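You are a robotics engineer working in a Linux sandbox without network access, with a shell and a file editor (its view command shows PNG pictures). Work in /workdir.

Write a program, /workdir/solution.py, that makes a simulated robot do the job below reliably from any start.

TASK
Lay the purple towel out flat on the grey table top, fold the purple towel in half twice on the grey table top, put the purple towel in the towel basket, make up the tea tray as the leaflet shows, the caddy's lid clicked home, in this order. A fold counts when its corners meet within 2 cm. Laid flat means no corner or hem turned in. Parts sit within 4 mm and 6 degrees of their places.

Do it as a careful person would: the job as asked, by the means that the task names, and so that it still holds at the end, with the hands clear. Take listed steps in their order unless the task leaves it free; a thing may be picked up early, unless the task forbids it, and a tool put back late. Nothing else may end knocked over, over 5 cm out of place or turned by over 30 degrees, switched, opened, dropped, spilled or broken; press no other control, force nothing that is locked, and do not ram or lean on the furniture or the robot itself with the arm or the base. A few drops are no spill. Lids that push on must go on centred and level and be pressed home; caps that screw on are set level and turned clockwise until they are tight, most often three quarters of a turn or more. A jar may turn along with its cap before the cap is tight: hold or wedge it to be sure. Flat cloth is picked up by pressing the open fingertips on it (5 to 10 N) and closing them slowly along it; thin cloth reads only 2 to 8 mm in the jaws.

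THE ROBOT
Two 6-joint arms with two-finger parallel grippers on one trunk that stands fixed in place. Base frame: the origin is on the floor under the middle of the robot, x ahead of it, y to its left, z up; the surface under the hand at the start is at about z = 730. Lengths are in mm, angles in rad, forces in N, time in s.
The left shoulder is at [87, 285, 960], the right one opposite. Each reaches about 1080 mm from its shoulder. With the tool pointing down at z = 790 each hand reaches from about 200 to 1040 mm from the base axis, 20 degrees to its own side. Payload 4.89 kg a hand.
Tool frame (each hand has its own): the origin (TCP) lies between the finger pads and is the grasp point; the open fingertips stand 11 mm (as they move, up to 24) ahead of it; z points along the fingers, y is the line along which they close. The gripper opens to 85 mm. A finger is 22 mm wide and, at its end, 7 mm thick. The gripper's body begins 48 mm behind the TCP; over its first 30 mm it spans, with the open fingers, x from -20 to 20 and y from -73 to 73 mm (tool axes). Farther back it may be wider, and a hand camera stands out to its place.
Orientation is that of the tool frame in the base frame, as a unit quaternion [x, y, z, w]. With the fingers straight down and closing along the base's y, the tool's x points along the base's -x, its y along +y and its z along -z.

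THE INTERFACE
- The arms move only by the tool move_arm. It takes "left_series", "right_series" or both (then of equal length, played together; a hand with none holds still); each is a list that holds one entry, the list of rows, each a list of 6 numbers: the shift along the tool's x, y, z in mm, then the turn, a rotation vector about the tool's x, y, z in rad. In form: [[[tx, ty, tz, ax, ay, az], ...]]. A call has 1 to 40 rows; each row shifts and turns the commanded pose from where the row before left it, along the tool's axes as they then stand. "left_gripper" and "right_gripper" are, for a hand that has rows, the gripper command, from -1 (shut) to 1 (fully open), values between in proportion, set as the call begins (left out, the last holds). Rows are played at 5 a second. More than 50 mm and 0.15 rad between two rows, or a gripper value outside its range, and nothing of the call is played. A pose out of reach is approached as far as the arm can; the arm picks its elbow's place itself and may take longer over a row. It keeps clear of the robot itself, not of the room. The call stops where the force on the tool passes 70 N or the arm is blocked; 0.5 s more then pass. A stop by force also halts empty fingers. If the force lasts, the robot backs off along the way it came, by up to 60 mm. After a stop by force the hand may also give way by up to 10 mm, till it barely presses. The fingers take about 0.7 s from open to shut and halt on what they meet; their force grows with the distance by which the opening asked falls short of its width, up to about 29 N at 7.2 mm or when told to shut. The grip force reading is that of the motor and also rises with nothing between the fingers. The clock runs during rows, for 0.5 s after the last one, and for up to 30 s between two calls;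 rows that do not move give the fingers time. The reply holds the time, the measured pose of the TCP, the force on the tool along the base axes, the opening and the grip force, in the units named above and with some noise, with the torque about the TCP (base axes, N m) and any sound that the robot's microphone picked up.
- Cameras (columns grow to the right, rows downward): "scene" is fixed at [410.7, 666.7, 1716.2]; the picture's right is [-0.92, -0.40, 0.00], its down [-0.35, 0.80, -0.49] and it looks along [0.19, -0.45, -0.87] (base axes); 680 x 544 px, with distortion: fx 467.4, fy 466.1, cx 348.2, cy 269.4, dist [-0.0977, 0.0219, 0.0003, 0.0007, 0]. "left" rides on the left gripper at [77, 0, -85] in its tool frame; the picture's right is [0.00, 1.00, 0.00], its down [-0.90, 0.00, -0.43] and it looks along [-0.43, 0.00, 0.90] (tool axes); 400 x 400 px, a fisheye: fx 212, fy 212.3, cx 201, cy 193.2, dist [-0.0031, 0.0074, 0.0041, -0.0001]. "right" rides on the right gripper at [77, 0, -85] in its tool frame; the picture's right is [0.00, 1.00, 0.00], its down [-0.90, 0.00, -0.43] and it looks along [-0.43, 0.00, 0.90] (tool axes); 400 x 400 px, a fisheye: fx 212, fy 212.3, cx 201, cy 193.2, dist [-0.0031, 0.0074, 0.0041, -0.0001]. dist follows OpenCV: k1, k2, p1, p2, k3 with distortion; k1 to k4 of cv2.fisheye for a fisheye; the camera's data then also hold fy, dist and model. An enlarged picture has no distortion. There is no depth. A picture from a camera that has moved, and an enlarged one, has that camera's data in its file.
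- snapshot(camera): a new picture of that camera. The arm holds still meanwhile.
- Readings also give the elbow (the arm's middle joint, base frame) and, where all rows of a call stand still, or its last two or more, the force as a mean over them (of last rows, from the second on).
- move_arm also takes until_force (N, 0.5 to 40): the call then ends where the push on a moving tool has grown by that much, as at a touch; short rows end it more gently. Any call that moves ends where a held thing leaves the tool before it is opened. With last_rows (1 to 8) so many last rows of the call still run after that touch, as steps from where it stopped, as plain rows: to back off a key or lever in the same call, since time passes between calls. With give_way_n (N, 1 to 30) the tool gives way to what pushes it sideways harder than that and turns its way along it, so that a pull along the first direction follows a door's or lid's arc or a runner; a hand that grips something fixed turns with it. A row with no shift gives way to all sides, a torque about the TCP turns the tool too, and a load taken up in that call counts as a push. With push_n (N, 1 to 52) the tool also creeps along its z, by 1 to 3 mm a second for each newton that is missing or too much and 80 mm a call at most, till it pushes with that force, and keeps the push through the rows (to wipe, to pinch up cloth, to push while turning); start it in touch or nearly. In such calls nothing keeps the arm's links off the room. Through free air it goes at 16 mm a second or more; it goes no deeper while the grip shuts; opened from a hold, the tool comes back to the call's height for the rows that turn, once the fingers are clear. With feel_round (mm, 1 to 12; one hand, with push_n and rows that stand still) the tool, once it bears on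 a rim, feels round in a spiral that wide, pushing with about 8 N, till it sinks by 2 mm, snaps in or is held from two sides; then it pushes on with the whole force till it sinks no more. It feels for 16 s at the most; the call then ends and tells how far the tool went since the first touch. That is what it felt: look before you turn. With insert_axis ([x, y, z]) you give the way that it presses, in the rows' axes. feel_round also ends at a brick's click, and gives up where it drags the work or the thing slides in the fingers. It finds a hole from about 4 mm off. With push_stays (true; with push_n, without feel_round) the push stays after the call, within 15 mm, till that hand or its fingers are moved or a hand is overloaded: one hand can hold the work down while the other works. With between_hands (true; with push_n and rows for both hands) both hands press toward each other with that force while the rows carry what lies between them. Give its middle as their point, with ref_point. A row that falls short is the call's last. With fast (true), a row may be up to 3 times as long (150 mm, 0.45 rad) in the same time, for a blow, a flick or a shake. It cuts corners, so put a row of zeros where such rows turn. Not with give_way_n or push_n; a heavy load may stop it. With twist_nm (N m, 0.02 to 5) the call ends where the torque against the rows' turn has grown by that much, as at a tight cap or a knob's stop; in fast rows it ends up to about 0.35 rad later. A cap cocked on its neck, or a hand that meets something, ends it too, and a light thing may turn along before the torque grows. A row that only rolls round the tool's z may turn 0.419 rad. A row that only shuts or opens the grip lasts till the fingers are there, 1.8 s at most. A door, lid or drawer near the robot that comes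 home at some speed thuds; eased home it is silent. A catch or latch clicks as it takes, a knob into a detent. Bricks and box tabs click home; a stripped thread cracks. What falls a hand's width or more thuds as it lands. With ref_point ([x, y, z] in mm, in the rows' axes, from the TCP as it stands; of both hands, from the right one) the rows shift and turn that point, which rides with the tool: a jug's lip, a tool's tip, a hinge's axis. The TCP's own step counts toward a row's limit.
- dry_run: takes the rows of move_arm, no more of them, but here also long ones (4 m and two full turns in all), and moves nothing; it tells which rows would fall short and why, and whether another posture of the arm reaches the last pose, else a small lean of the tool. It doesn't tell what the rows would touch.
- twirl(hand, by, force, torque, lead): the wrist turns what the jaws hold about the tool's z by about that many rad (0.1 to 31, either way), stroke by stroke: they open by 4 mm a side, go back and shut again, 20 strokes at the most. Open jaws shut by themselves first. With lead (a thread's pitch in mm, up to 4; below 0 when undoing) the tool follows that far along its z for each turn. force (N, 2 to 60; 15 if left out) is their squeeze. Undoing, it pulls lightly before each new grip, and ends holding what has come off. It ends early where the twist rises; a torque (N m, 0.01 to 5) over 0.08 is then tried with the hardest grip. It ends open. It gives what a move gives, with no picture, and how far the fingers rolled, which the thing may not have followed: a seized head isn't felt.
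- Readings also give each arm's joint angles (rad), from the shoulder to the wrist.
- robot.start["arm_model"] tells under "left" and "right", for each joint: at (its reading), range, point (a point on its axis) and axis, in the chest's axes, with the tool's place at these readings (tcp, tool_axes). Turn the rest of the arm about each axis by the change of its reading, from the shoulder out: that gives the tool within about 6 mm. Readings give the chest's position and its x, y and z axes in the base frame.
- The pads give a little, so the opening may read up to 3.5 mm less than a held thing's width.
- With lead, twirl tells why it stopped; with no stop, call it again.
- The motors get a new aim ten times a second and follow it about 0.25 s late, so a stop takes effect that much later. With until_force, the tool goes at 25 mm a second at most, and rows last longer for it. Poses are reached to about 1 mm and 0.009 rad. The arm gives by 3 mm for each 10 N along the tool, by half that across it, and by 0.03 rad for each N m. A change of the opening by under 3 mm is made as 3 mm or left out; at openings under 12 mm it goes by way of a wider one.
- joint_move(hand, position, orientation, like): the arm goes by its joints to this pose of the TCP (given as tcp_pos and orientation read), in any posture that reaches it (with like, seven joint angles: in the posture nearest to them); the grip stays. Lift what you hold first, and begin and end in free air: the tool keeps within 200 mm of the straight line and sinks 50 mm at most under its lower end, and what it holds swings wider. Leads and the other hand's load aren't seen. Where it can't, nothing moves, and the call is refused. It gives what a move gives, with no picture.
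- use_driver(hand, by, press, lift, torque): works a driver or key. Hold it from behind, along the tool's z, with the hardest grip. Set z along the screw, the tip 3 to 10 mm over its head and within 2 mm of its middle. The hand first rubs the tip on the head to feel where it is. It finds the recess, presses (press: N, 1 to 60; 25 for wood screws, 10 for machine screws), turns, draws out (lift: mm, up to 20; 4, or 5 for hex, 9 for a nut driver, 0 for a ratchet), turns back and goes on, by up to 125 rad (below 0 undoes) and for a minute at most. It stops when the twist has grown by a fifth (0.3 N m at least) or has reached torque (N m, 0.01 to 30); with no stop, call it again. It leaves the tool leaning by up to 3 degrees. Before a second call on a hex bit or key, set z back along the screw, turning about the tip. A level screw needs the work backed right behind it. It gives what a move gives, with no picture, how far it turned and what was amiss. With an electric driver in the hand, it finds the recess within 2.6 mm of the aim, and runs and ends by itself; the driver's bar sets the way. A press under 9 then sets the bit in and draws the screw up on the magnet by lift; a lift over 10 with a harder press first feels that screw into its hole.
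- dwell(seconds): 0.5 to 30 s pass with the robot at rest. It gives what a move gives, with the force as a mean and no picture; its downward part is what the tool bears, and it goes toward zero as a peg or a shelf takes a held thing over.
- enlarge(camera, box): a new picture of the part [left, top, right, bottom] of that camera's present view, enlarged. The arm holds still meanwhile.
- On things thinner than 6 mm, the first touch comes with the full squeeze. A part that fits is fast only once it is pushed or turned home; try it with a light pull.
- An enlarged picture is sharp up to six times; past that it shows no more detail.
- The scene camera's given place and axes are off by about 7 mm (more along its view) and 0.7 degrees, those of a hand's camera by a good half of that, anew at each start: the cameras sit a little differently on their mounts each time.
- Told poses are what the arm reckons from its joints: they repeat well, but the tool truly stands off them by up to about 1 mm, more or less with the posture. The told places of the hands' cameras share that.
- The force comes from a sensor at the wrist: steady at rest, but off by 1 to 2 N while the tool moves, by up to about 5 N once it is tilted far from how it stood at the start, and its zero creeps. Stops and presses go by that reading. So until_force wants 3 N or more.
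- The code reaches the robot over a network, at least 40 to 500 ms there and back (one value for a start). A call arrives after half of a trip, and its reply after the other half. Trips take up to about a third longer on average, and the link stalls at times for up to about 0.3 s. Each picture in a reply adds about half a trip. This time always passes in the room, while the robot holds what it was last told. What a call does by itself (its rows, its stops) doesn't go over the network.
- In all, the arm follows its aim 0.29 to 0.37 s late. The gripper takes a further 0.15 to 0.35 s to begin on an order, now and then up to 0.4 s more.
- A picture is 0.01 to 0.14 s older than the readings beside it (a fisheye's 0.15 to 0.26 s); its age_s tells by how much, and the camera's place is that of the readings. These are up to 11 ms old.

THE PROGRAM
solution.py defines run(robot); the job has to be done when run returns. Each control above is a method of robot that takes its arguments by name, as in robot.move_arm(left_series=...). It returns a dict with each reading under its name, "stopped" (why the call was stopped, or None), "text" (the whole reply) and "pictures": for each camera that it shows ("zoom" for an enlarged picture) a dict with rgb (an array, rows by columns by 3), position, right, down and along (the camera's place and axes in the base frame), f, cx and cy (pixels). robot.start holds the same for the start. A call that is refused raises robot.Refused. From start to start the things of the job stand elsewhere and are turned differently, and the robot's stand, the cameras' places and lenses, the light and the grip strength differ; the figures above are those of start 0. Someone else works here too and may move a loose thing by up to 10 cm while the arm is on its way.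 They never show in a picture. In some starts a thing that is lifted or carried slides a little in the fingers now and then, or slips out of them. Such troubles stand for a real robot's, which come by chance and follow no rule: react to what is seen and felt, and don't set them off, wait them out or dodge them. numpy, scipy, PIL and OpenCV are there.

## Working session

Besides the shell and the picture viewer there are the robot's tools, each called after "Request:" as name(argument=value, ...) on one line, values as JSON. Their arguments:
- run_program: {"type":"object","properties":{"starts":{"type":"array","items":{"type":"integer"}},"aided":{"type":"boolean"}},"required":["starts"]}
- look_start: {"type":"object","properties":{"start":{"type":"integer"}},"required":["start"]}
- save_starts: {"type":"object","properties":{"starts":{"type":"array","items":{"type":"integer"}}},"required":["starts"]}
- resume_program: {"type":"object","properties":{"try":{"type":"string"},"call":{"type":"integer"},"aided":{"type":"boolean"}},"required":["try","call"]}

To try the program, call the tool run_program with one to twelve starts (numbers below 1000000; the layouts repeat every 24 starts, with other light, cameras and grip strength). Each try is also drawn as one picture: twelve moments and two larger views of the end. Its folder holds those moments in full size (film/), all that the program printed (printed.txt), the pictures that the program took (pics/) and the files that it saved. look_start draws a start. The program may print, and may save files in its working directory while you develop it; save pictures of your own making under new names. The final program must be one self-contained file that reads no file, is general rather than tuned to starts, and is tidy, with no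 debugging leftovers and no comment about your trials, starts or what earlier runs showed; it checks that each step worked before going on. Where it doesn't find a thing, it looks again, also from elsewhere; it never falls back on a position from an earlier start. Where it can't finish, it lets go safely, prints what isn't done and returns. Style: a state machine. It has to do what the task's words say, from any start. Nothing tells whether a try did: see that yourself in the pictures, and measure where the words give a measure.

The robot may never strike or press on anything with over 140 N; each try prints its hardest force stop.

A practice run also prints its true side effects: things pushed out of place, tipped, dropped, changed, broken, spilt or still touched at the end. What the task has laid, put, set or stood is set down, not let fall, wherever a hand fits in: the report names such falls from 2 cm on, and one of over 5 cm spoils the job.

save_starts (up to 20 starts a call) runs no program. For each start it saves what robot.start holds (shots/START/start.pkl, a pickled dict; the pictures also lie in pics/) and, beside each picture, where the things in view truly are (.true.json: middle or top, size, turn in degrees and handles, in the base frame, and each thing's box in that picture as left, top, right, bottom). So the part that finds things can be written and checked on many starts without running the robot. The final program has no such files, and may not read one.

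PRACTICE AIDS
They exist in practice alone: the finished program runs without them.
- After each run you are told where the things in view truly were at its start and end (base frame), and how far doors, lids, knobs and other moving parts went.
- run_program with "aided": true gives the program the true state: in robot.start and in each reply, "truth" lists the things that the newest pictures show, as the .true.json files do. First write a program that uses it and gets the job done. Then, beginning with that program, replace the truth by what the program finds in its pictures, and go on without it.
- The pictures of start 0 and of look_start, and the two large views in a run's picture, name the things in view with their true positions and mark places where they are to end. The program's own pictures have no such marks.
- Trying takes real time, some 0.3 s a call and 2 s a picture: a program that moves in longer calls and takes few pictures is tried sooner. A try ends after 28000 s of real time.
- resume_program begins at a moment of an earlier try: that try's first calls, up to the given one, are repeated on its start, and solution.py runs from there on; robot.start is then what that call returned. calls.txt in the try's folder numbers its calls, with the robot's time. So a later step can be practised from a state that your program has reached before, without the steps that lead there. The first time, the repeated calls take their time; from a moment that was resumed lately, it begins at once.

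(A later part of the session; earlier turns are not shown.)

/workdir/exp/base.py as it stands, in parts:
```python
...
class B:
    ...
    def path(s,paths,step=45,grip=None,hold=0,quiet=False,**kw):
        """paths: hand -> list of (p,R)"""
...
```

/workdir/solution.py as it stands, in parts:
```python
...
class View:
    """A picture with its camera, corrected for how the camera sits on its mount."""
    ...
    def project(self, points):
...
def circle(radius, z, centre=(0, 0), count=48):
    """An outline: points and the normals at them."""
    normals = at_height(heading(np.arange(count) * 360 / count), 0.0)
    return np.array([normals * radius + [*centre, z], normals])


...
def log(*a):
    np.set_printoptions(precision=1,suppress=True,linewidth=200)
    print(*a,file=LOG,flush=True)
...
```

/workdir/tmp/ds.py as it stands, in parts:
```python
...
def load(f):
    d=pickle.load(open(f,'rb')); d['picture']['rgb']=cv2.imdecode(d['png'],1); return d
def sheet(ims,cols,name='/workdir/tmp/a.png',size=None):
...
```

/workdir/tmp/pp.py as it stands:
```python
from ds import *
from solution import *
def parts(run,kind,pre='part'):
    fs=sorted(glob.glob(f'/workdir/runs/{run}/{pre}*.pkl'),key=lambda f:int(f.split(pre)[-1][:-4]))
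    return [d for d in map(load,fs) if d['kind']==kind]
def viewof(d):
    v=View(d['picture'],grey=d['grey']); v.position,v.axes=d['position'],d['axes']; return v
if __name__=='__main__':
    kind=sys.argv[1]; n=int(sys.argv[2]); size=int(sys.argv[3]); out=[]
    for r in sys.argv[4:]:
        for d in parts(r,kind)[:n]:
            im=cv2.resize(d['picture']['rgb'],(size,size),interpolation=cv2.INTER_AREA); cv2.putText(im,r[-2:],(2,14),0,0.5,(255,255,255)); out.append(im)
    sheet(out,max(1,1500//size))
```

```bash
cd /workdir && for s in 78 81 82 83 84 85 86 87 89 90 91 92; do echo "--- $s"; grep -E "in hand teapot |seated teapot |PART teapot |socket large|check teapot " runs/048_start$s/log.txt | grep -v "lid" | head -5 | cut -c1-200; done
```

```text
--- 78
  * in hand teapot [1.4 1.4 0.9] 0.0 -1.24 0.3 ('true', array([ 0.4, -0.1, -1.9]), 'tilt', np.float64(1.0))
  * socket large ring [0.7 1.3]
  * seated teapot 5.34
PART teapot true off [-1.2  0.2] z 731.0 yaw 3.0 tilt 6.0 tray err [-0.4  0.5]
  * check teapot [-4.7 -0.5] 3.58
--- 81
  * in hand teapot [ 1.2  0.6 -0.4] 0.0 0.5 0.3 ('true', array([ 0.5,  1.1, -0.7]), 'tilt', np.float64(1.0))
  * socket large ring [0.2 0. ]
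  * seated teapot -0.26
PART teapot true off [-0.7 -0.3] z 738.0 yaw 1.0 tilt 0.0 tray err [0.5 1.9]
  * check teapot [-0.7  1. ] 1.04
--- 82
  * in hand teapot [-0.7  1.  -0.7] 0.0 0.91 0.25 ('true', array([-0.7,  0.9, -0.3]), 'tilt', np.float64(0.0))
  * socket large ring [-0.3  0.2]
  * seated teapot 5.54
PART teapot true off [ 0.7 -0.6] z 738.0 yaw 1.0 tilt 0.0 tray err [-0.2  1.6]
  * check teapot [ 0.6 -0.1] 0.93
--- 83
  * in hand teapot [0.  2.2 1.2] 0.0 -1.73 0.3 ('true', array([ 0.3,  0.9, -3.3]), 'tilt', np.float64(1.0))
  * socket large ring [-0.2  0.1]
  * seated teapot 6.74
PART teapot true off [-1.4 -0.1] z 732.0 yaw 2.0 tilt 6.0 tray err [-0.8 -0.7]
  * check teapot [-3.6 -0.3] 1.83
--- 84
  * in hand teapot [ 0.6  1.  -1.8] 0.0 2.44 0.28 ('true', array([ 0. ,  0.6, -2.4]), 'tilt', np.float64(1.0))
  * socket large ring [0.1 0.5]
  * seated teapot 5.34
PART teapot true off [1.1 0.2] z 738.0 yaw 8.0 tilt 0.0 tray err [0.9 0.3]
  * check teapot [0.6 0.1] 8.05
--- 85
  * in hand teapot [-0.8 -0.2  0.4] 0.0 -0.52 0.29 ('true', array([ 0. ,  1.3, -1.5]), 'tilt', np.float64(0.0))
  * socket large ring [0.5 0.4]
  * seated teapot 1.04
PART teapot true off [0.7 0.6] z 738.0 yaw -1.0 tilt 0.0 tray err [-1.3  0.7]
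  * check teapot [-0.1  0.1] 1.21
--- 86
  * in hand teapot [-0.1  1.7  0.2] 0.0 -0.25 0.31 ('true', array([ 0.4,  1. , -3.3]), 'tilt', np.float64(1.0))
  * socket large ring [0.  0.7]
  * seated teapot 6.04
PART teapot true off [-1.   1.3] z 731.0 yaw -2.0 tilt 5.0 tray err [ 0.8 -0. ]
  * check teapot [-2.1  1.4] 1.74
--- 87
  * in hand teapot [1.1 1.6 1.4] 0.0 -1.86 0.29 ('true', array([ 0.2,  1.3, -2.4]), 'tilt', np.float64(1.0))
  * socket large ring [0.3 0.8]
  * seated teapot 5.44
PART teapot true off [0.6 0.8] z 738.0 yaw 3.0 tilt 0.0 tray err [ 0.3 -0.9]
  * check teapot [1.1 0. ] 2.61
--- 89
  * in hand teapot [ 0.7  1.2 -0.3] 0.0 0.37 0.28 ('true', array([-0.8,  0.5, -2.4]), 'tilt', np.float64(1.0))
  * socket large ring [ 1.4 -1.4]
  * seated teapot 4.84
PART teapot true off [-0.2 -1. ] z 738.0 yaw 1.0 tilt 0.0 tray err [-0.3  0.1]
  * check teapot [-2.5  1.3] 5.88
--- 90
  * in hand teapot [0.2 0.6 0.2] 0.0 -0.21 0.28 ('true', array([ 0.6,  0.3, -1.6]), 'tilt', np.float64(1.0))
  * socket large ring [-0.7  0.3]
  * seated teapot 0.64
PART teapot true off [ 0.2 -0.7] z 738.0 yaw -2.0 tilt 0.0 tray err [0.5 1. ]
  * check teapot [ 1.1 -0.8] 1.93
--- 91
  * in hand teapot [1.3 2.1 0.6] 0.0 -0.81 0.31 ('true', array([ 1. ,  1.2, -2.8]), 'tilt', np.float64(1.0))
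  * socket large ring [ 1.1 -0.3]
  * seated teapot 5.74
PART teapot true off [-1.1  0.1] z 738.0 yaw 2.0 tilt 0.0 tray err [1.  1.7]
  * check teapot [-1.3  0.9] 1.0
--- 92
  * in hand teapot [ 0.8 -2.3  1.2] 0.0 -1.54 0.3 ('true', array([ 1. , -0.9, -0.6]), 'tilt', np.float64(1.0))
  * socket large ring [0.6 1.1]
  * seated teapot 0.64
PART teapot true off [-1.6  0.5] z 738.0 yaw 3.0 tilt 0.0 tray err [1.5 0.3]
  * check teapot [-1.2  0. ] 2.22
```

```bash
cd /workdir && cat shots/0/pics/*scene.true.json 2>/dev/null | python3 -c "
import json,sys
d=json.load(sys.stdin)
L=d if isinstance(d,list) else d.get('things',d)
for t in L: print(json.dumps(t)[:700])
" || ls shots/0 shots/0/pics
```

```text
{"name": "purple towel", "centre": [640.0, 118.0, 750.0], "corners": [[732.0, 73.0, 734.0], [751.0, 234.0, 737.0], [556.0, 186.0, 750.0], [617.0, -7.0, 737.0]], "top_z": 791.0, "own_corners": [[547.0, 155.0, 733.0], [594.0, 54.0, 733.0], [617.0, -7.0, 737.0], [751.0, 234.0, 737.0]], "lies_open": 0.33, "box": [288, 217, 346, 276]}
{"name": "grey table top", "top": [808.0, 120.0, 730.0], "size": [1340.0, 740.0], "yaw": -90.0}
{"name": "chaki basket", "top": [744.0, -138.0, 734.0], "size": [202.0, 202.0], "yaw": -80.0}
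{"name": "lacquer tea tray", "centre": [549.0, 460.0, 740.0], "size": [240.0, 180.0, 20.0], "yaw": -88.0, "tilt": 0, "foot_top_z": [730.0, 750.0], "box": [262, 325, 384, 461]}
{"name": "clay teapot", "centre": [832.0, 549.0, 762.0], "size": [108.0, 131.0, 65.0], "yaw": -153.0, "tilt": 0, "foot_top_z": [730.0, 795.0], "box": [161, 342, 214, 402]}
{"name": "tea strainer", "centre": [750.0, 355.0, 749.0], "size": [63.0, 63.0, 38.0], "yaw": 81.0, "tilt": 0, "foot_top_z": [730.0, 768.0], "box": [249, 296, 277, 325]}
{"name": "clay teapot lid", "centre": [857.0, 325.0, 744.0], "size": [58.0, 58.0, 29.0], "yaw": 142.0, "tilt": 0, "foot_top_z": [730.0, 759.0], "box": [219, 276, 244, 298]}
{"name": "copper caddy", "centre": [562.0, -104.0, 762.0], "size": [58.0, 58.0, 64.0], "yaw": 134.0, "tilt": 0, "foot_top_z": [730.0, 794.0], "box": [398, 173, 422, 204]}
{"name": "inner caddy lid", "centre": [529.0, -214.0, 739.0], "size": [50.0, 50.0, 18.0], "yaw": -130.0, "tilt": 0, "foot_top_z": [730.0, 748.0], "box": [425, 161, 443, 175]}
{"name": "celadon cup", "centre": [875.0, 202.0, 758.0], "size": [56.0, 53.0, 56.0], "yaw": 117.0, "tilt": 0, "foot_top_z": [730.0, 786.0], "box": [234, 224, 260, 252]}
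{"name": "celadon cup", "centre": [608.0, 270.0, 758.0], "size": [56.0, 53.0, 56.0], "yaw": -65.0, "tilt": 0, "foot_top_z": [730.0, 786.0], "box": [323, 286, 348, 315]}
{"name": "wrapped sweet", "centre": [497.0, 12.0, 738.0], "size": [80.0, 20.0, 17.0], "yaw": -25.0, "tilt": 0, "foot_top_z": [730.0, 747.0]}
{"name": "outer caddy lid", "centre": [499.0, -420.0, 745.0], "size": [58.0, 58.0, 31.0], "yaw": -76.0, "tilt": 0, "foot_top_z": [730.0, 761.0], "box": [455, 112, 477, 131]}
{"name": "towel basket", "centre": [744.0, -138.0, 744.0], "size": [210.0, 210.0, 28.0], "yaw": -80.0, "tilt": 0, "foot_top_z": [730.0, 758.0], "box": [305, 127, 396, 199]}
```

```bash
cd /workdir && for s in 78 81 82 83 84 85 86 87 89 90 91 92; do echo "--- $s"; grep -E "sweet|brackets" runs/048_start$s/log.txt | grep -v "^   #" | grep -v -E "missing|err " | head -9 | cut -c1-190; done
```

```text
--- 78
  * park sweet [ 771.6 -174.2  730.   -26.4] left [ 771.5 -174.1  764.5  -26.4   15.     0. ] [741.  539.  730.  -26.4]
  * set down sweet -0.45
  * seat sweet [739.8 538.  730.  -26.7] left [720.2 547.9 762.5 -26.7   0.    0. ] [531.5 395.6 738.  -87.3]
  * in hand sweet [-8.9  0.7  4. ] 0.88 -5.48 0.39 ('true', array([-0.1, -0.1, -4.2]), 'tilt', np.float64(3.0))
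  * socket brackets [0.4 2.4]
  * TROUBLE assemble the sweet met something on its way under the handle
  * set down sweet 2.1
  * seat sweet [739.6 538.7 730.  -27. ] left [720.  548.7 762.5 -27.    0.    0. ] [531.5 395.6 738.  -87.3]
  * in hand sweet [ 1.5  0.6 -0.7] 0.0 0.91 0.52 ('true', array([-0.1,  0.2,  0.2]), 'tilt', np.float64(0.0))
--- 81
  * relay sweet [911.4 -47.4 730.  -76.3] left [910.5 -43.6 764.9 -76.3  25.    0. ] [747.   45.  730.  -76.3]
  * set down sweet 0.35
  * seat sweet [747.   45.  730.  -76.3] left [741.8  66.4 762.5 -76.3   0.    0. ] [557.5 511.4 738.  -83. ]
  * in hand sweet [ 4.  -0.  -2.7] 0.18 3.85 0.52 ('true', array([0. , 0.2, 0.3]), 'tilt', np.float64(0.0))
  * socket brackets [ 7.2 -1.8]
  * seated sweet 6.6
  * TROUBLE assemble the sweet is not in its place
  * TROUBLE assemble the sweet cannot be reached
  * relay sweet [562.  513.3 738.   95. ] left [562.  513.3 770.5 310.    0.    0. ] [567. 665. 730.  95.]
--- 82
  * relay sweet [989.6 -39.3 730.   91.2] right [986.1 -49.3 763.4 251.2 -45.    0. ] [814.  152.  730.   91.2]
  * set down sweet 0.4
  * seat sweet [814.  152.  730.   91.2] left [814.5 130.  762.5 271.2   0.    0. ] [593.6 394.7 738.  -91.3]
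  * seat sweet [813.  151.2 730.   69.8] left [805.5 130.5 762.5 249.8   0.    0. ] [593.6 394.7 738.  -91.3]
  * in hand sweet [-2.  -0.6  0. ] -0.27 -0.0 0.46 ('true', array([ 0.5, -0.4,  0. ]), 'tilt', np.float64(0.0))
  * socket brackets [ 0.1 -0.5]
  * seated sweet 0.4
  * check sweet [-0.2 -0.2] 0.48
  * check sweet [-0.4 -0.3] 0.57
--- 83
  * park sweet [711.7 -97.2 730.  -44.8] left [711.7 -97.2 762.5 -44.8   0.    0. ] [750.  559.  730.  -44.8]
  * park sweet [712.3 -96.2 730.  135.7] left [712.3 -96.2 762.5 315.7   0.    0. ] [750.  559.  730.  135.7]
  * set down sweet 2.3
  * TROUBLE assemble the sweet cannot be reached
  * TROUBLE assemble the sweet cannot be reached
  * TROUBLE assemble the sweet cannot be reached
  * TROUBLE assemble the sweet cannot be reached
  * TROUBLE assemble the sweet cannot be reached
--- 84
  * park sweet [ 757.6 -217.7  730.   177.6] left [ 757.5 -217.6  764.5  357.6   15.     0. ] [769.  442.  730.  177.6]
  * park sweet [ 757.  -217.8  730.    -4.3] left [ 756.9 -217.8  764.5   -4.3   15.     0. ] [769.  442.  730.   -4.3]
  * set down sweet -0.45
  * seat sweet [768.2 442.7 730.   -4.6] left [746.3 444.5 762.5  -4.6   0.    0. ] [543.8 336.4 738.  -94.2]
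  * in hand sweet [ 5.2 -1.1 -4.1] -0.12 5.59 0.54 ('true', array([ 1.3, -0.5, -1. ]), 'tilt', np.float64(1.0))
  * socket brackets [-0.8  6.7]
  * seated sweet 3.61
  * check sweet [0.7 6.2] 0.3
  * relay sweet [543.6 349.2 738.  -93.9] left [543.6 349.2 770.5 -58.9   0.    0. ] [609.  482.  730.  -93.9]
--- 85
  * park sweet [849.7 -96.3 730.  121.9] left [849.7 -96.2 764.5 301.9  15.    0. ] [714.  540.  730.  121.9]
  * set down sweet 5.55
  * seat sweet [715.4 538.9 730.  122.2] left [727.1 520.3 762.5 302.2   0.    0. ] [561.8 369.6 738.  -99.8]
  * seat sweet [ 590.4  563.   730.  -174.9] left [612.3 564.9 762.5   5.1   0.    0. ] [561.8 369.6 738.  -99.8]
  * in hand sweet [ 0.1 -1.4 -0.9] -0.39 1.06 0.51 ('true', array([-0.7,  0.5, -1.1]), 'tilt', np.float64(1.0))
  * socket brackets [5.3 3.3]
  * seated sweet 6.7
  * check sweet [ 0.6 -0.3] 0.27
  * check sweet [ 0.7 -0.2] 0.08
--- 86
  * park sweet [894.8  45.8 730.  -78.9] left [894.8  45.9 764.5 -78.9  15.    0. ] [709.  575.  730.  -78.9]
  * set down sweet 0.65
  * seat sweet [707.3 575.8 730.  -79.2] left [703.1 597.4 762.5 100.8   0.    0. ] [518.4 355.1 738.  -86.4]
  * seat sweet [708.2 575.8 730.  100.9] left [712.4 554.2 762.5 100.9   0.    0. ] [518.4 355.1 738.  -86.4]
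  * in hand sweet [ 3.4  0.1 -1.9] 0.33 2.69 0.56 ('true', array([-0.7,  0.4, -0.7]), 'tilt', np.float64(0.0))
  * socket brackets [4.5 1.5]
  * seated sweet 7.2
  * check sweet [-2.  -0.1] 1.55
  * check sweet [-1.7 -0.2] 1.55
--- 87
  * park sweet [ 662.  -198.6  730.   -19.4] left [ 662.  -198.6  762.5  -19.4    0.     0. ] [675.  507.  730.  -19.4]
  * set down sweet 0.1
  * seat sweet [673.7 508.9 730.  -19.8] left [653.  516.4 762.5 -19.8   0.    0. ] [509.1 381.6 738.  -99. ]
  * in hand sweet [-11.3  -1.3   7.7] -0.18 -10.58 0.44 ('true', array([ 0.5, -0.5, -1. ]), 'tilt', np.float64(0.0))
  * socket brackets [ 1.1 -1. ]
  * TROUBLE assemble the sweet met something on its way under the handle
  * set down sweet 0.6
  * seat sweet [674.7 508.4 730.  -20. ] left [654.  516.  762.5 -20.    0.    0. ] [509.1 381.6 738.  -99. ]
  * in hand sweet [-10.   -1.2   6.6] -0.27 -8.97 0.46 ('true', array([ 1. , -0.2, -1.7]), 'tilt', np.float64(1.0))
--- 89
  * park sweet [919.5 155.2 730.   -8.8] left [919.5 155.2 762.5  -8.8   0.    0. ] [ 684.  -136.   730.    -8.8]
  * set down sweet 0.2
  * seat sweet [ 684.  -136.   730.    -8.8] left [ 662.3 -132.6  762.5   -8.8    0.     0. ] [680.5 401.5 738.   99.3]
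  * in hand sweet [ 9.5  1.1 -8.4] 0.45 11.49 0.53 ('true', array([-1.2,  1.1, -1.2]), 'tilt', np.float64(1.0))
  * socket brackets [-7.4 -7.9]
  * seated sweet -0.75
  * check sweet [ 1.7 -2. ] 1.24
  * check sweet [ 1.9 -1.1] 0.94
--- 90
  * park sweet [857.4  14.3 730.  173.8] left [857.4  14.3 762.5 353.8   0.    0. ] [736.  358.  730.  173.8]
  * set down sweet 1.2
--- 91
  * park sweet [825.3 -53.7 730.   38.4] left [825.3 -53.7 762.5  38.4   0.    0. ] [858.  560.  730.   38.4]
  * TROUBLE make_room the sweet is not properly between the fingers
  * park sweet [752.7 -60.  730.   34.4] left [752.7 -60.  762.5  34.4   0.    0. ] [778.  680.  730.   34.4]
  * set down sweet 2.1
--- 92
  * park sweet [854.8 108.3 730.  -73.6] left [854.8 108.3 762.5 -73.6   0.    0. ] [781.  359.  730.  -73.6]
  * set down sweet -0.1
  * seat sweet [781.  359.  730.  -73.6] left [774.8 380.1 762.5 106.4   0.    0. ] [545.6 487.7 738.  -97.1]
  * seat sweet [780.2 359.2 730.  106.3] left [786.4 338.1 762.5 286.3   0.    0. ] [545.6 487.7 738.  -97.1]
  * seat sweet [780.8 358.8 730.  -73.8] left [774.6 380.  762.5 106.2   0.    0. ] [545.6 487.7 738.  -97.1]
  * seat sweet [780.4 359.2 730.  106.2] left [786.5 338.1 762.5 286.2   0.    0. ] [545.6 487.7 738.  -97.1]
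  * seat sweet [780.4 359.5 730.  -73.8] left [774.2 380.6 762.5 106.2   0.    0. ] [545.6 487.7 738.  -97.1]
  * seat sweet [780.4 358.5 730.  106.2] left [786.5 337.4 762.5 286.2   0.    0. ] [545.6 487.7 738.  -97.1]
  * seat sweet [780.4 359.6 730.  -73.8] left [774.2 380.7 762.5 106.2   0.    0. ] [545.6 487.7 738.  -97.1]
```

```bash
cd /workdir && python3 tmp/pp.py sweet 1 370 048_start78 048_start81 048_start82 048_start83 048_start84 048_start85 048_start86 048_start87 048_start89 048_start90 048_start91 048_start92; cat tmp/ds.py
```

```text
import sys,glob,pickle,os; sys.path.insert(0,'/workdir')
import numpy as np, cv2
np.set_printoptions(precision=1,suppress=True,linewidth=200)
RUNS=sorted(glob.glob('/workdir/runs/026_*')+glob.glob('/workdir/runs/027_*'))
def load(f):
    d=pickle.load(open(f,'rb')); d['picture']['rgb']=cv2.imdecode(d['png'],1); return d
def sheet(ims,cols,name='/workdir/tmp/a.png',size=None):
    ims=[cv2.resize(i,(size,size),interpolation=cv2.INTER_AREA) if size else i for i in ims]
    h=max(i.shape[0] for i in ims); w=max(i.shape[1] for i in ims)
    out=np.zeros((h*((len(ims)+cols-1)//cols),w*cols,3),np.uint8)
    for k,i in enumerate(ims):
        if i.ndim==2: i=np.dstack([i]*3)
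        out[k//cols*h:k//cols*h+i.shape[0],k%cols*w:k%cols*w+i.shape[1]]=i
    cv2.imwrite(name,out[...,::-1])
```

View /workdir/tmp/a.png

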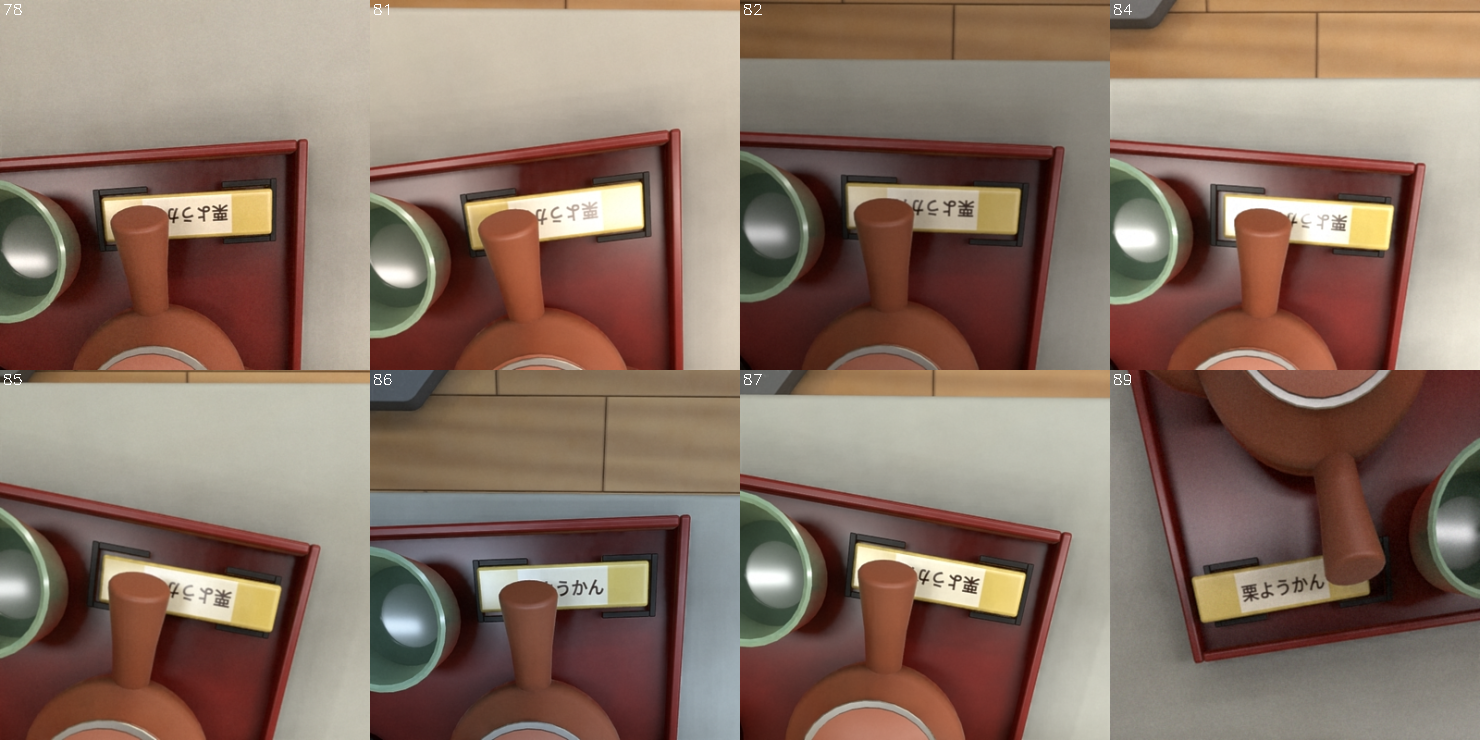

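```bash
cd /workdir && grep -h "in hand" runs/048_*/log.txt | grep -v sweet | python3 -c "
import sys,re,numpy as np
np.set_printoptions(precision=1,suppress=True)
R={}
for l in sys.stdin:
    m=re.match(r'\s+\* in hand (.*?) \[(.*?)\] (\S+) (\S+) (\S+) \(.true., array\(\[(.*?)\]\), .tilt., np.float64\((.*?)\)',l)
    if not m: continue
    k=m[1]; e=np.array(m[2].split(),float); t=np.array(m[6].split(','),float); R.setdefault(k,[]).append((*e,float(m[5]),*t,float(m[7])))
for k,v in R.items():
    v=np.array(v); print(k,len(v),'est mean',v[:,:3].mean(0),'sd',v[:,:3].std(0),'true mean',v[:,4:].mean(0),'sd',v[:,4:].std(0))
    for r in v:
        if (np.hypot(*r[:2])>3.5 and r[3]>=.3) or np.hypot(*r[4:6])>2.5 or abs(r[6])>4.5 or r[7]>3: print('    ',r)
"; grep -v "^   #" runs/048_start90/log.txt | grep -n -E "cup|TROUBLE|felt|socket small" | head -40 | cut -c1-180
```

```text
teapot 61 est mean [-0.5 -0.5  1.3] sd [1.3 2.1 2.1] true mean [-0.2 -0.4 -2.4  1.5] sd [0.7 1.6 2.  1.7]
     [-0.2  2.8  1.3  0.3  0.8  1.  -5.4  6. ]
     [-2.2  3.8  3.9  0.3  2.3  1.2 -8.9  8. ]
     [-3.   3.4  3.3  0.2  0.1  3.4 -1.3  8. ]
     [-3.9  3.5  2.2  0.3 -1.3  1.3 -3.5  2. ]
     [ 2.5  1.7  4.6  0.3 -0.4  2.8  0.9  2. ]
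     [-1.6  1.5  1.1  0.3  0.8 -0.1 -6.6  3. ]
     [-3.5  5.1  5.8  0.3 -0.9  3.1 -0.1  2. ]
     [ -1.6  -0.4  -6.5   0.3   0.7   0.8 -12.2   6. ]
     [-1.4 -3.4 -0.7  0.3 -0.1 -2.7 -5.2  5. ]
     [ 1.7  3.7  6.9  0.2  0.6  2.3 -4.6  4. ]
     [-1.7 -1.7  0.2  0.3  0.8 -1.2 -5.4  4. ]
     [ 1.   4.6  8.1  0.2  0.7  3.7 -0.3  2. ]
strainer 13 est mean [-0.2 -0.1  0.9] sd [0.7 0.7 0.8] true mean [-0.1  0.1 -0.3  0.3] sd [0.9 0.5 0.5 0.5]
     [-0.8 -0.6  1.3  0.5 -2.4 -1.2 -0.3  1. ]
teapot lid 14 est mean [-0.1 -0.2  1.3] sd [0.4 0.8 0.9] true mean [-0.6 -0.  -0.3  0.5] sd [0.6 0.5 0.4 0.5]
caddy 13 est mean [ 0.6 -0.2 -0.6] sd [0.9 0.5 0.9] true mean [ 0.7 -0.2 -0.2  0.2] sd [0.9 0.5 0.3 0.4]
inner lid 12 est mean [-0.5 -0.1  1. ] sd [0.9 0.5 0.9] true mean [-0.4 -0.4 -0.5  0.4] sd [0.7 0.5 0.7 0.5]
outer lid 12 est mean [ 0.4 -0.2 -0.3] sd [0.8 0.5 1. ] true mean [-0.2 -0.  -0.3  0.1] sd [0.8 0.5 0.6 0.3]
cup 29 est mean [-0.7  0.   2.4] sd [1.9 0.8 3.2] true mean [ 0.3  0.  -0.6  2.7] sd [1.7 0.9 2.3 5.6]
     [-0.6 -0.7  7.1  0.5 -0.9  0.8  6.8  0. ]
     [-5.8 -1.   6.5  0.3 -1.  -3.6 -3.3 10. ]
     [-7.1  0.3  9.8  0.3  2.4 -0.4 -3.  10. ]
     [-4.3  0.   9.8  0.3  4.1  0.2 -3.3 12. ]
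     [-0.5  2.2  6.8  0.3  4.   1.4 -4.5 18. ]
     [ 0.1  2.2  7.8  0.3  6.1  1.3 -5.5 21. ]
     [0.1 0.2 7.1 0.5 0.6 0.2 5.  0. ]
11:  * park cup [851.5 113.2 730.    0. ] left [851.5 113.2 784.9 345.    0.    0. ] [836. 298. 730.  10.]
13:  * set down cup 0.52
25:  * TROUBLE spread stopped in row 3 (left hand): the held thing left the tool; the commanded pose is now the measured one
78:  * felt [ 0.2 -1.9 -2.4]
99:  * seat cup [837.4 297.9 730.    0. ] left [837.4 297.9 784.9   0.    0.    0. ] [509.9 323.2 738.   40. ]
101:  * in hand cup [-1.2 -1.   0.1] 0.0 -0.16 0.51 ('true', array([-0.6, -0.1, -1.1]), 'tilt', np.float64(0.0))
102:  * socket small ring [2.4 1.8]
103:  * seated cup 0.73
104:PART cup true off [-0.3 -0.6] z 738.0 yaw 73.0 tilt 0.0 tray err [2.5 2. ]
105:  * check cup [ 0.  -0.8] 0
107:  * seat cup [ 878.4 -117.9  730.     0. ] right [ 878.4 -117.9  784.9   15.     0.     0. ] [522.2 257.6 738.   40. ]
109:  * in hand cup [ 1.1 -0.1 -0.6] 0.0 0.77 0.51 ('true', array([ 0.7,  0.5, -0.4]), 'tilt', np.float64(1.0))
110:  * socket small ring [ 1.8 -1.6]
111:  * seated cup 5.92
112:  * TROUBLE assemble stopped in row 4 (right hand): it sank and bears again, or is held from two sides; the commanded pose is now the measured one
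114:  * set down cup -0.88
121:  * seat cup [ 878.9 -117.4  730.     0. ] right [ 878.9 -117.4  784.9   15.     0.     0. ] [522.2 257.6 738.   40. ]
123:  * in hand cup [ 0.3 -0.2  0.4] 0.0 -0.6 0.48 ('true', array([0.6, 0.4, 0.3]), 'tilt', np.float64(0.0))
124:  * socket small ring [ 3.  -5.3]
125:  * seated cup 5.42
126:  * felt [1.  1.2 2.4]
127:PART cup true off [-0.2 -0.3] z 735.0 yaw 147.0 tilt 15.0 tray err [ 2.5 -5. ]
128:  * check cup [3.  5.3] 0
130:  * seat cup [528.1 257.5 738.   40. ] left [528.1 257.5 792.9 325.    0.    0. ] [522.2 257.6 738.   40. ]
132:  * in hand cup [-5.8 -1.   6.5] 0.0 -8.74 0.33 ('true', array([-1. , -3.6, -3.3]), 'tilt', np.float64(10.0))
133:  * socket small ring [ 2.8 -5.1]
134:  * seated cup 11.87
135:  * TROUBLE assemble stopped in row 4 (left hand): it sank and bears again, or is held from two sides; the commanded pose is now the measured one
137:  * set down cup 1.83
144:  * seat cup [519.3 248.3 738.    0. ] right [519.3 248.3 792.9  60.    0.    0. ] [527.4 249.4 738.  350. ]
146:  * in hand cup [-7.1  0.3  9.8] 0.0 -13.04 0.33 ('true', array([ 2.4, -0.4, -3. ]), 'tilt', np.float64(10.0))
147:  * socket small ring [-1.7  3.1]
148:  * seated cup 13.12
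149:  * felt [-1.6 -1.  10.4]
150:PART cup true off [-1.2 -0.3] z 735.0 yaw 144.0 tilt 12.0 tray err [-2.1  2.8]
151:  * check cup [-5.3 -4.4] 0
153:  * seat cup [520.3 248.1 738.  350. ] right [520.3 248.1 792.9 410.    0.    0. ] [527.4 249.4 738.  350. ]
155:  * in hand cup [-4.3  0.   9.8] 0.0 -13.06 0.3 ('true', array([ 4.1,  0.2, -3.3]), 'tilt', np.float64(12.0))
156:  * socket small ring [-1.7  3. ]
157:  * seated cup 13.08
```

```bash
cd /workdir && grep -n -B14 -A6 "met something on the way to the tray" runs/048_start86/log.txt | cut -c1-210 | head -40; grep -n "zone" runs/048_start86/log.txt; cat runs/048_start86/printed.txt | head -20; ls runs/048_start86 | grep -v -E "state|part" | head -30; ls runs/048_start86/pics | head -5;  ls runs/048_start86/pics | wc -l
```

```text
295-   #231 521.0 r [636.2, -15.5, 992.6, -81.5, 0.3, 24.3] F[0.0, -0.2, -1.4] w7.9 g22.6 j107   
296-   #232 524.6 r [797.3, -228.3, 1003.6, -49.4, 0.1, 24.9] F[-0.5, 0.6, -1.4] w7.7 g21.1 j51   
297-   #233 529.9 r [674.8, -332.6, 773.9, -49.4, 0.1, 25.0] F[0.0, 1.0, -0.1] w7.7 g20.6 j40   
298-   #234 531.8 r [674.9, -332.7, 773.8, -49.5, 0.1, 24.9] F[-0.3, 0.5, -0.6] w29.5 g0.1 j40   
299-   #235 533.9 r [656.2, -347.6, 883.5, -49.5, 0.1, 24.9] F[-0.2, 0.3, -1.1] w29.5 g0.0 j38   
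300-   #236 537.5 r [804.1, -281.8, 1068.2, -0.0, -5.0, -0.1] F[-0.4, 0.2, 0.7] w84.7 g0.0 j0   
301-   #237 enlarge {'camera': 'right', 'box': [95, 11, 305, 221]}
302-  * tidy? 2 [[667.0, -196.0], [649.0, -356.0], [816.0, -366.0], [824.0, -207.0]] [160.9 168.1 159.4 157.2] [-0.9 -3.1 -3.3 -4.5] 1.0 0.24
303-TOWEL folds 2 ok spread 27 [[671, -339, 737], [660, -340, 761], [649, -354, 742], [654, -339, 739]] 0.26 766.0
304-=== return_tray call 237 real 1968
305-   #238 541.3 l [715.7, 358.1, 947.9, 0.1, -4.8, 0.0] F[-0.8, 0.6, -0.5] w85.2 g0.0 j-6   
306-   #239 enlarge {'camera': 'left', 'box': [89, 5, 311, 227]}
307-   #240 545.4 l [653.1, 240.2, 808.6, 3.6, -0.2, 0.0] F[-0.8, 0.5, -0.3] w22.1 g0.1 j8   
308-   #241 548.0 l [653.9, 240.1, 774.3, 3.6, -0.2, 0.0] F[-0.4, 0.5, 0.4] w22.1 g0.1 j8 {'until_force': 6} stopped in row 1 (left hand): the force on the tool changed by as much as was asked; the c 
309:  * TROUBLE return_tray the fingers met something on the way to the tray's wall
310-=== recover call 241 real 1983
311-   #242 550.2 l [653.8, 240.1, 774.3, 3.6, -0.2, 0.0] F[-0.4, 0.6, -0.4] w34.1 g0.1 j8   
312-   #243 552.7 l [653.4, 240.6, 909.3, 3.6, -0.2, -0.1] F[-0.6, 0.2, -1.3] w34.1 g0.0 j8   
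313-=== survey call 243 real 1991
314-   #244 556.5 l [685.6, 555.3, 1059.5, 0.2, -4.9, -0.1] F[-0.2, 0.4, -0.9] w85.2 g0.1 j-23   
315-   #245 enlarge {'camera': 'left', 'box': [98, 15, 304, 221]}
62:  * zone [681.  40.] 60.0
Trouble in 'return_tray': the fingers met something on the way to the tray's wall.
Planning anew: the strainer sits too far off its place.
Planning anew: the sweet is turned otherwise than was thought.
Planning anew: the teapot lid sits too far off its place.
The job is done.
calls.txt
film
film.png
log.txt
pics
printed.txt
solution.py
towel1.pkl
towel2.pkl
towel3.pkl
towel4.pkl
towel5.pkl
towel6.pkl
towel7.pkl
000_left.json
000_left.png
000_right.json
000_right.png
000_scene.json
252
```

```bash
cd /workdir && grep -n -B3 "socket small ring" runs/048_start90/log.txt | grep enlarge | head -6; ls runs/048_start90/pics | tail -5; cat runs/048_start90/pics/010_zoom.json | head -c 900; echo; grep -c enlarge runs/048_start90/log.txt; head -5 runs/048_start90/calls.txt; ls runs/048_start90/pics | wc -l; cat tmp/sh.py
```

```text
533-   #394 enlarge {'camera': 'left', 'box': [105, 161, 295, 351]}
535-   #395 enlarge {'camera': 'left', 'box': [142, 59, 256, 173]}
564-   #417 enlarge {'camera': 'right', 'box': [105, 161, 295, 351]}
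566-   #418 enlarge {'camera': 'right', 'box': [144, 62, 258, 176]}
627-   #466 enlarge {'camera': 'right', 'box': [105, 161, 295, 351]}
629-   #467 enlarge {'camera': 'right', 'box': [145, 62, 257, 174]}
757_zoom.png
760_zoom.json
760_zoom.png
762_zoom.json
762_zoom.png
{"position": [566.9, 497.6, 1150.6], "right": [-0.0006, 1.0, 0.0002], "down": [0.9387, 0.0004, 0.3447], "along": [0.3447, 0.0004, -0.9387], "f": 277.6, "cx": 202.2, "cy": 353.0, "age_s": 0.216}
184
1 3.1 s move_arm
2 3.2 s enlarge
3 5.7 s move_arm
4 5.9 s enlarge
5 9.4 s move_arm
374
from ds import *
d=sys.argv[1]; size=int(sys.argv[2]); cols=int(sys.argv[3])
fs=sorted(glob.glob(d+'/a*.png'),key=lambda f:(len(f),f)) if len(sys.argv)<5 else [d+'/'+n+'.png' for n in sys.argv[4:]]
ims=[]
for f in fs:
    im=cv2.resize(cv2.imread(f)[...,::-1],(size,size),interpolation=cv2.INTER_AREA); im=np.ascontiguousarray(im); cv2.putText(im,os.path.basename(f)[:-4],(2,14),0,0.5,(255,255,0)); ims.append(im)
sheet(ims,cols)
```

```bash
cd /workdir && cat > tmp/lp.py <<'EOF'
"""load any picture of a run as a View, with the run's mounts"""
from ds import *
from solution import *
import json,re
def lines(run): return open(f'/workdir/runs/{run}/log.txt').read().split('\n')
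def state_at(run,n):
    ns=sorted(int(f.split('state')[-1][:-4]) for f in glob.glob(f'/workdir/runs/{run}/state*.pkl'))
    return pickle.load(open(f'/workdir/runs/{run}/state{max([k for k in ns if k<=n] or ns[:1])}.pkl','rb'))
def pic(run,n):
    d=json.load(open(f'/workdir/runs/{run}/pics/{n:03d}_zoom.json'))
    d['rgb']=np.ascontiguousarray(cv2.imread(f'/workdir/runs/{run}/pics/{n:03d}_zoom.png')[...,::-1])
    d['position']=np.array(d['position'])
    l=next(l for l in lines(run) if l.startswith(f'   #{n} enlarge')); side='left' if "'left'" in l else 'right'
    s=state_at(run,n); v=View(d,s[1][side],s[2][side]); v.side=side; v.state=s; return v
def before(run,pattern,back=1):
    """(call no of the enlarge before each line matching, line)"""
    out=[]; calls=[]
    for l in lines(run):
        m=re.match(r'   #(\d+) enlarge',l)
        if m: calls.append(int(m[1]))
        elif re.search(pattern,l) and len(calls)>=back: out.append((calls[-back],l))
    return out
def draw(v,pts,col=(0,255,0),im=None,size=None):
    im=v.rgb.copy() if im is None else im
    for p in v.project(np.asarray(pts,float).reshape(-1,3)): cv2.circle(im,(int(round(p[0]*16)),int(round(p[1]*16))),20,col,-1,cv2.LINE_AA,4)
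    return im
def label(im,t,size):
    im=cv2.resize(im,(size,size),interpolation=cv2.INTER_AREA); cv2.putText(im,t,(2,14),0,0.5,(255,255,0)); return im
R48=[os.path.basename(r) for r in sorted(glob.glob('/workdir/runs/048_*'))]
EOF
cd tmp && python3 -c "
from lp import *
out=[]
for r in ['048_start90','048_start85','048_start89']:
    for n,l in before(r,'socket small')[:3]+before(r,'socket brackets')[:1]:
        v=pic(r,n); out.append(label(v.rgb,f'{r[-2:]} {n} {v.side} '+l[-14:],370))
sheet(out,4)
print(v.rgb.shape, state_at('048_start90',400)[1])
"
```

```text
Traceback (most recent call last):
  File "<string>", line 6, in <module>
    v=pic(r,n); out.append(label(v.rgb,f'{r[-2:]} {n} {v.side} '+l[-14:],370))
  File "/workdir/tmp/lp.py", line 10, in pic
    d=json.load(open(f'/workdir/runs/{run}/pics/{n:03d}_zoom.json'))
                ~~~~^^^^^^^^^^^^^^^^^^^^^^^^^^^^^^^^^^^^^^^^^^^^^^^
FileNotFoundError: [Errno 2] No such file or directory: '/workdir/runs/048_start90/pics/467_zoom.json'
```

View /workdir/tmp/a.png

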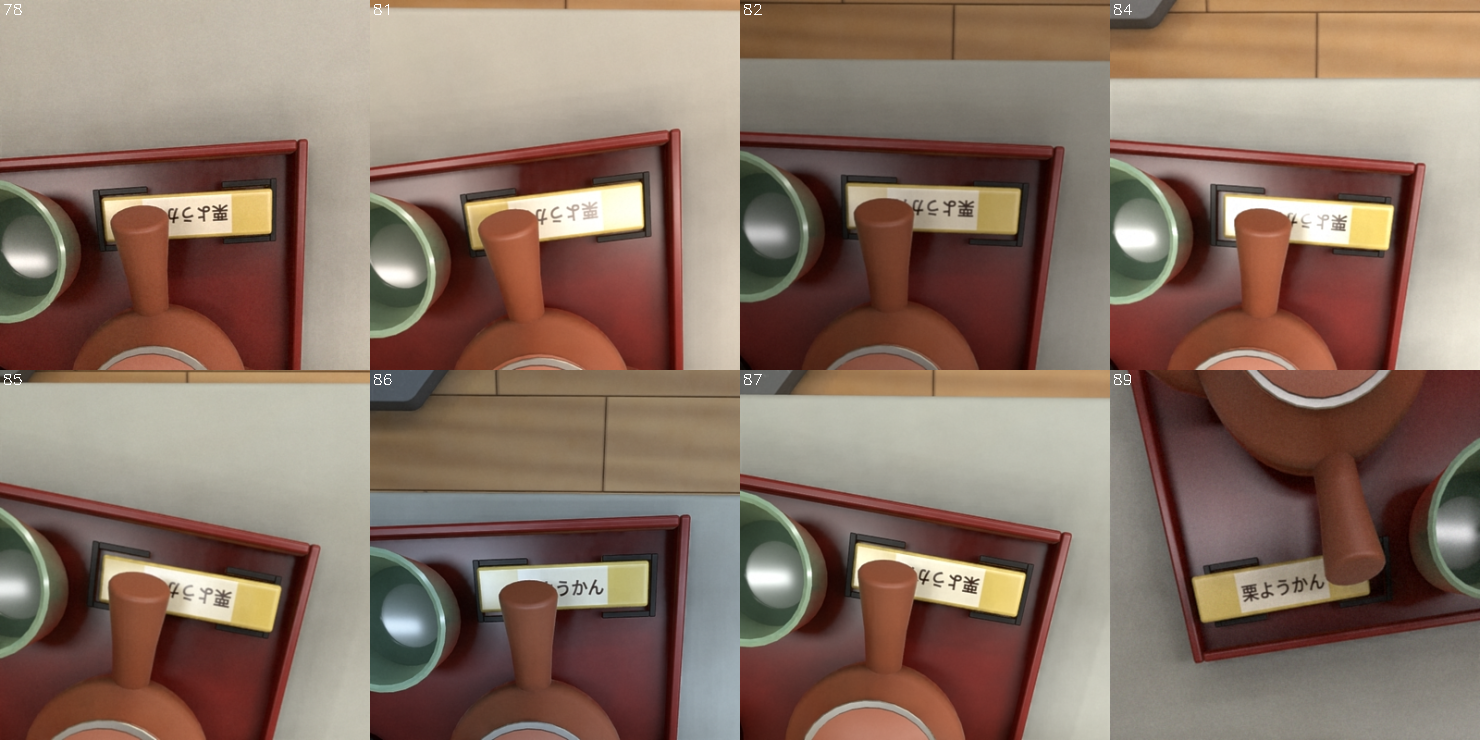

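```bash
cd /workdir && grep -E "^(39[0-9]|41[5-9]|46[3-9]) " runs/048_start90/calls.txt | tr '\n' ';'; ls runs/048_start90/pics | grep -E "^(39|41|46).*png" | tr '\n' ' '; echo; wc -l runs/048_start90/calls.txt; grep -E "^   #[0-9]+" runs/048_start90/log.txt | tail -1 | cut -c1-80; grep -c enlarge runs/048_start90/calls.txt
```

```text
390 787.0 s move_arm;391 789.2 s move_arm;392 790.3 s move_arm;393 794.8 s move_arm;394 794.9 s enlarge;395 795.1 s enlarge;396 796.4 s move_arm;397 797.9 s move_arm;398 798.9 s move_arm;399 800.0 s move_arm;415 828.6 s move_arm;416 836.3 s move_arm;417 836.4 s enlarge;418 836.6 s enlarge;419 837.7 s move_arm;463 945.4 s move_arm;464 946.5 s move_arm;465 954.4 s move_arm;466 954.5 s enlarge;467 954.8 s enlarge;468 955.9 s move_arm;469 957.4 s move_arm;394_zoom.png 395_zoom.png 411_zoom.png 418_zoom.png 419_zoom.png 464_zoom.png 465_zoom.png 
705 runs/048_start90/calls.txt
   #705 1525.2 r [370.1, -378.6, 1020.2, 0.1, 0.1, 0.3] F[-0.2, -0.6, 1.1] w85.1
184
```

```bash
cd /workdir && python3 - <<'EOF'
s=open('tmp/lp.py').read()
s=s.replace("""    d=json.load(open(f'/workdir/runs/{run}/pics/{n:03d}_zoom.json'))
    d['rgb']=np.ascontiguousarray(cv2.imread(f'/workdir/runs/{run}/pics/{n:03d}_zoom.png')[...,::-1])
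""","""    calls=[int(m[1]) for l in lines(run) for m in [re.match(r'   #(\\d+) enlarge',l)] if m]
    files=sorted(glob.glob(f'/workdir/runs/{run}/pics/*_zoom.json'),key=lambda f:int(os.path.basename(f).split('_')[0]))
    f=files[calls.index(n)+len(files)-len(calls)]
    d=json.load(open(f)); d['rgb']=np.ascontiguousarray(cv2.imread(f[:-4]+'png')[...,::-1])
""")
open('tmp/lp.py','w').write(s)
EOF
cd tmp && python3 -c "
from lp import *
out=[]
for r in ['048_start90','048_start85','048_start89']:
    for n,l in before(r,'socket small')[:3]+before(r,'socket brackets')[:1]:
        v=pic(r,n); out.append(label(v.rgb,f'{r[-2:]} {n} {v.side} '+l[-14:],370))
sheet(out,4)
print(v.rgb.shape, state_at('048_start90',400)[1])
"
```

```text
(400, 400, 3) {'left': array([0.2, 2.7, 3.1, 0. , 0. , 0.5]), 'right': array([ 3.4,  0.5, -8.3,  0.1, -0.3,  0. ])}
```

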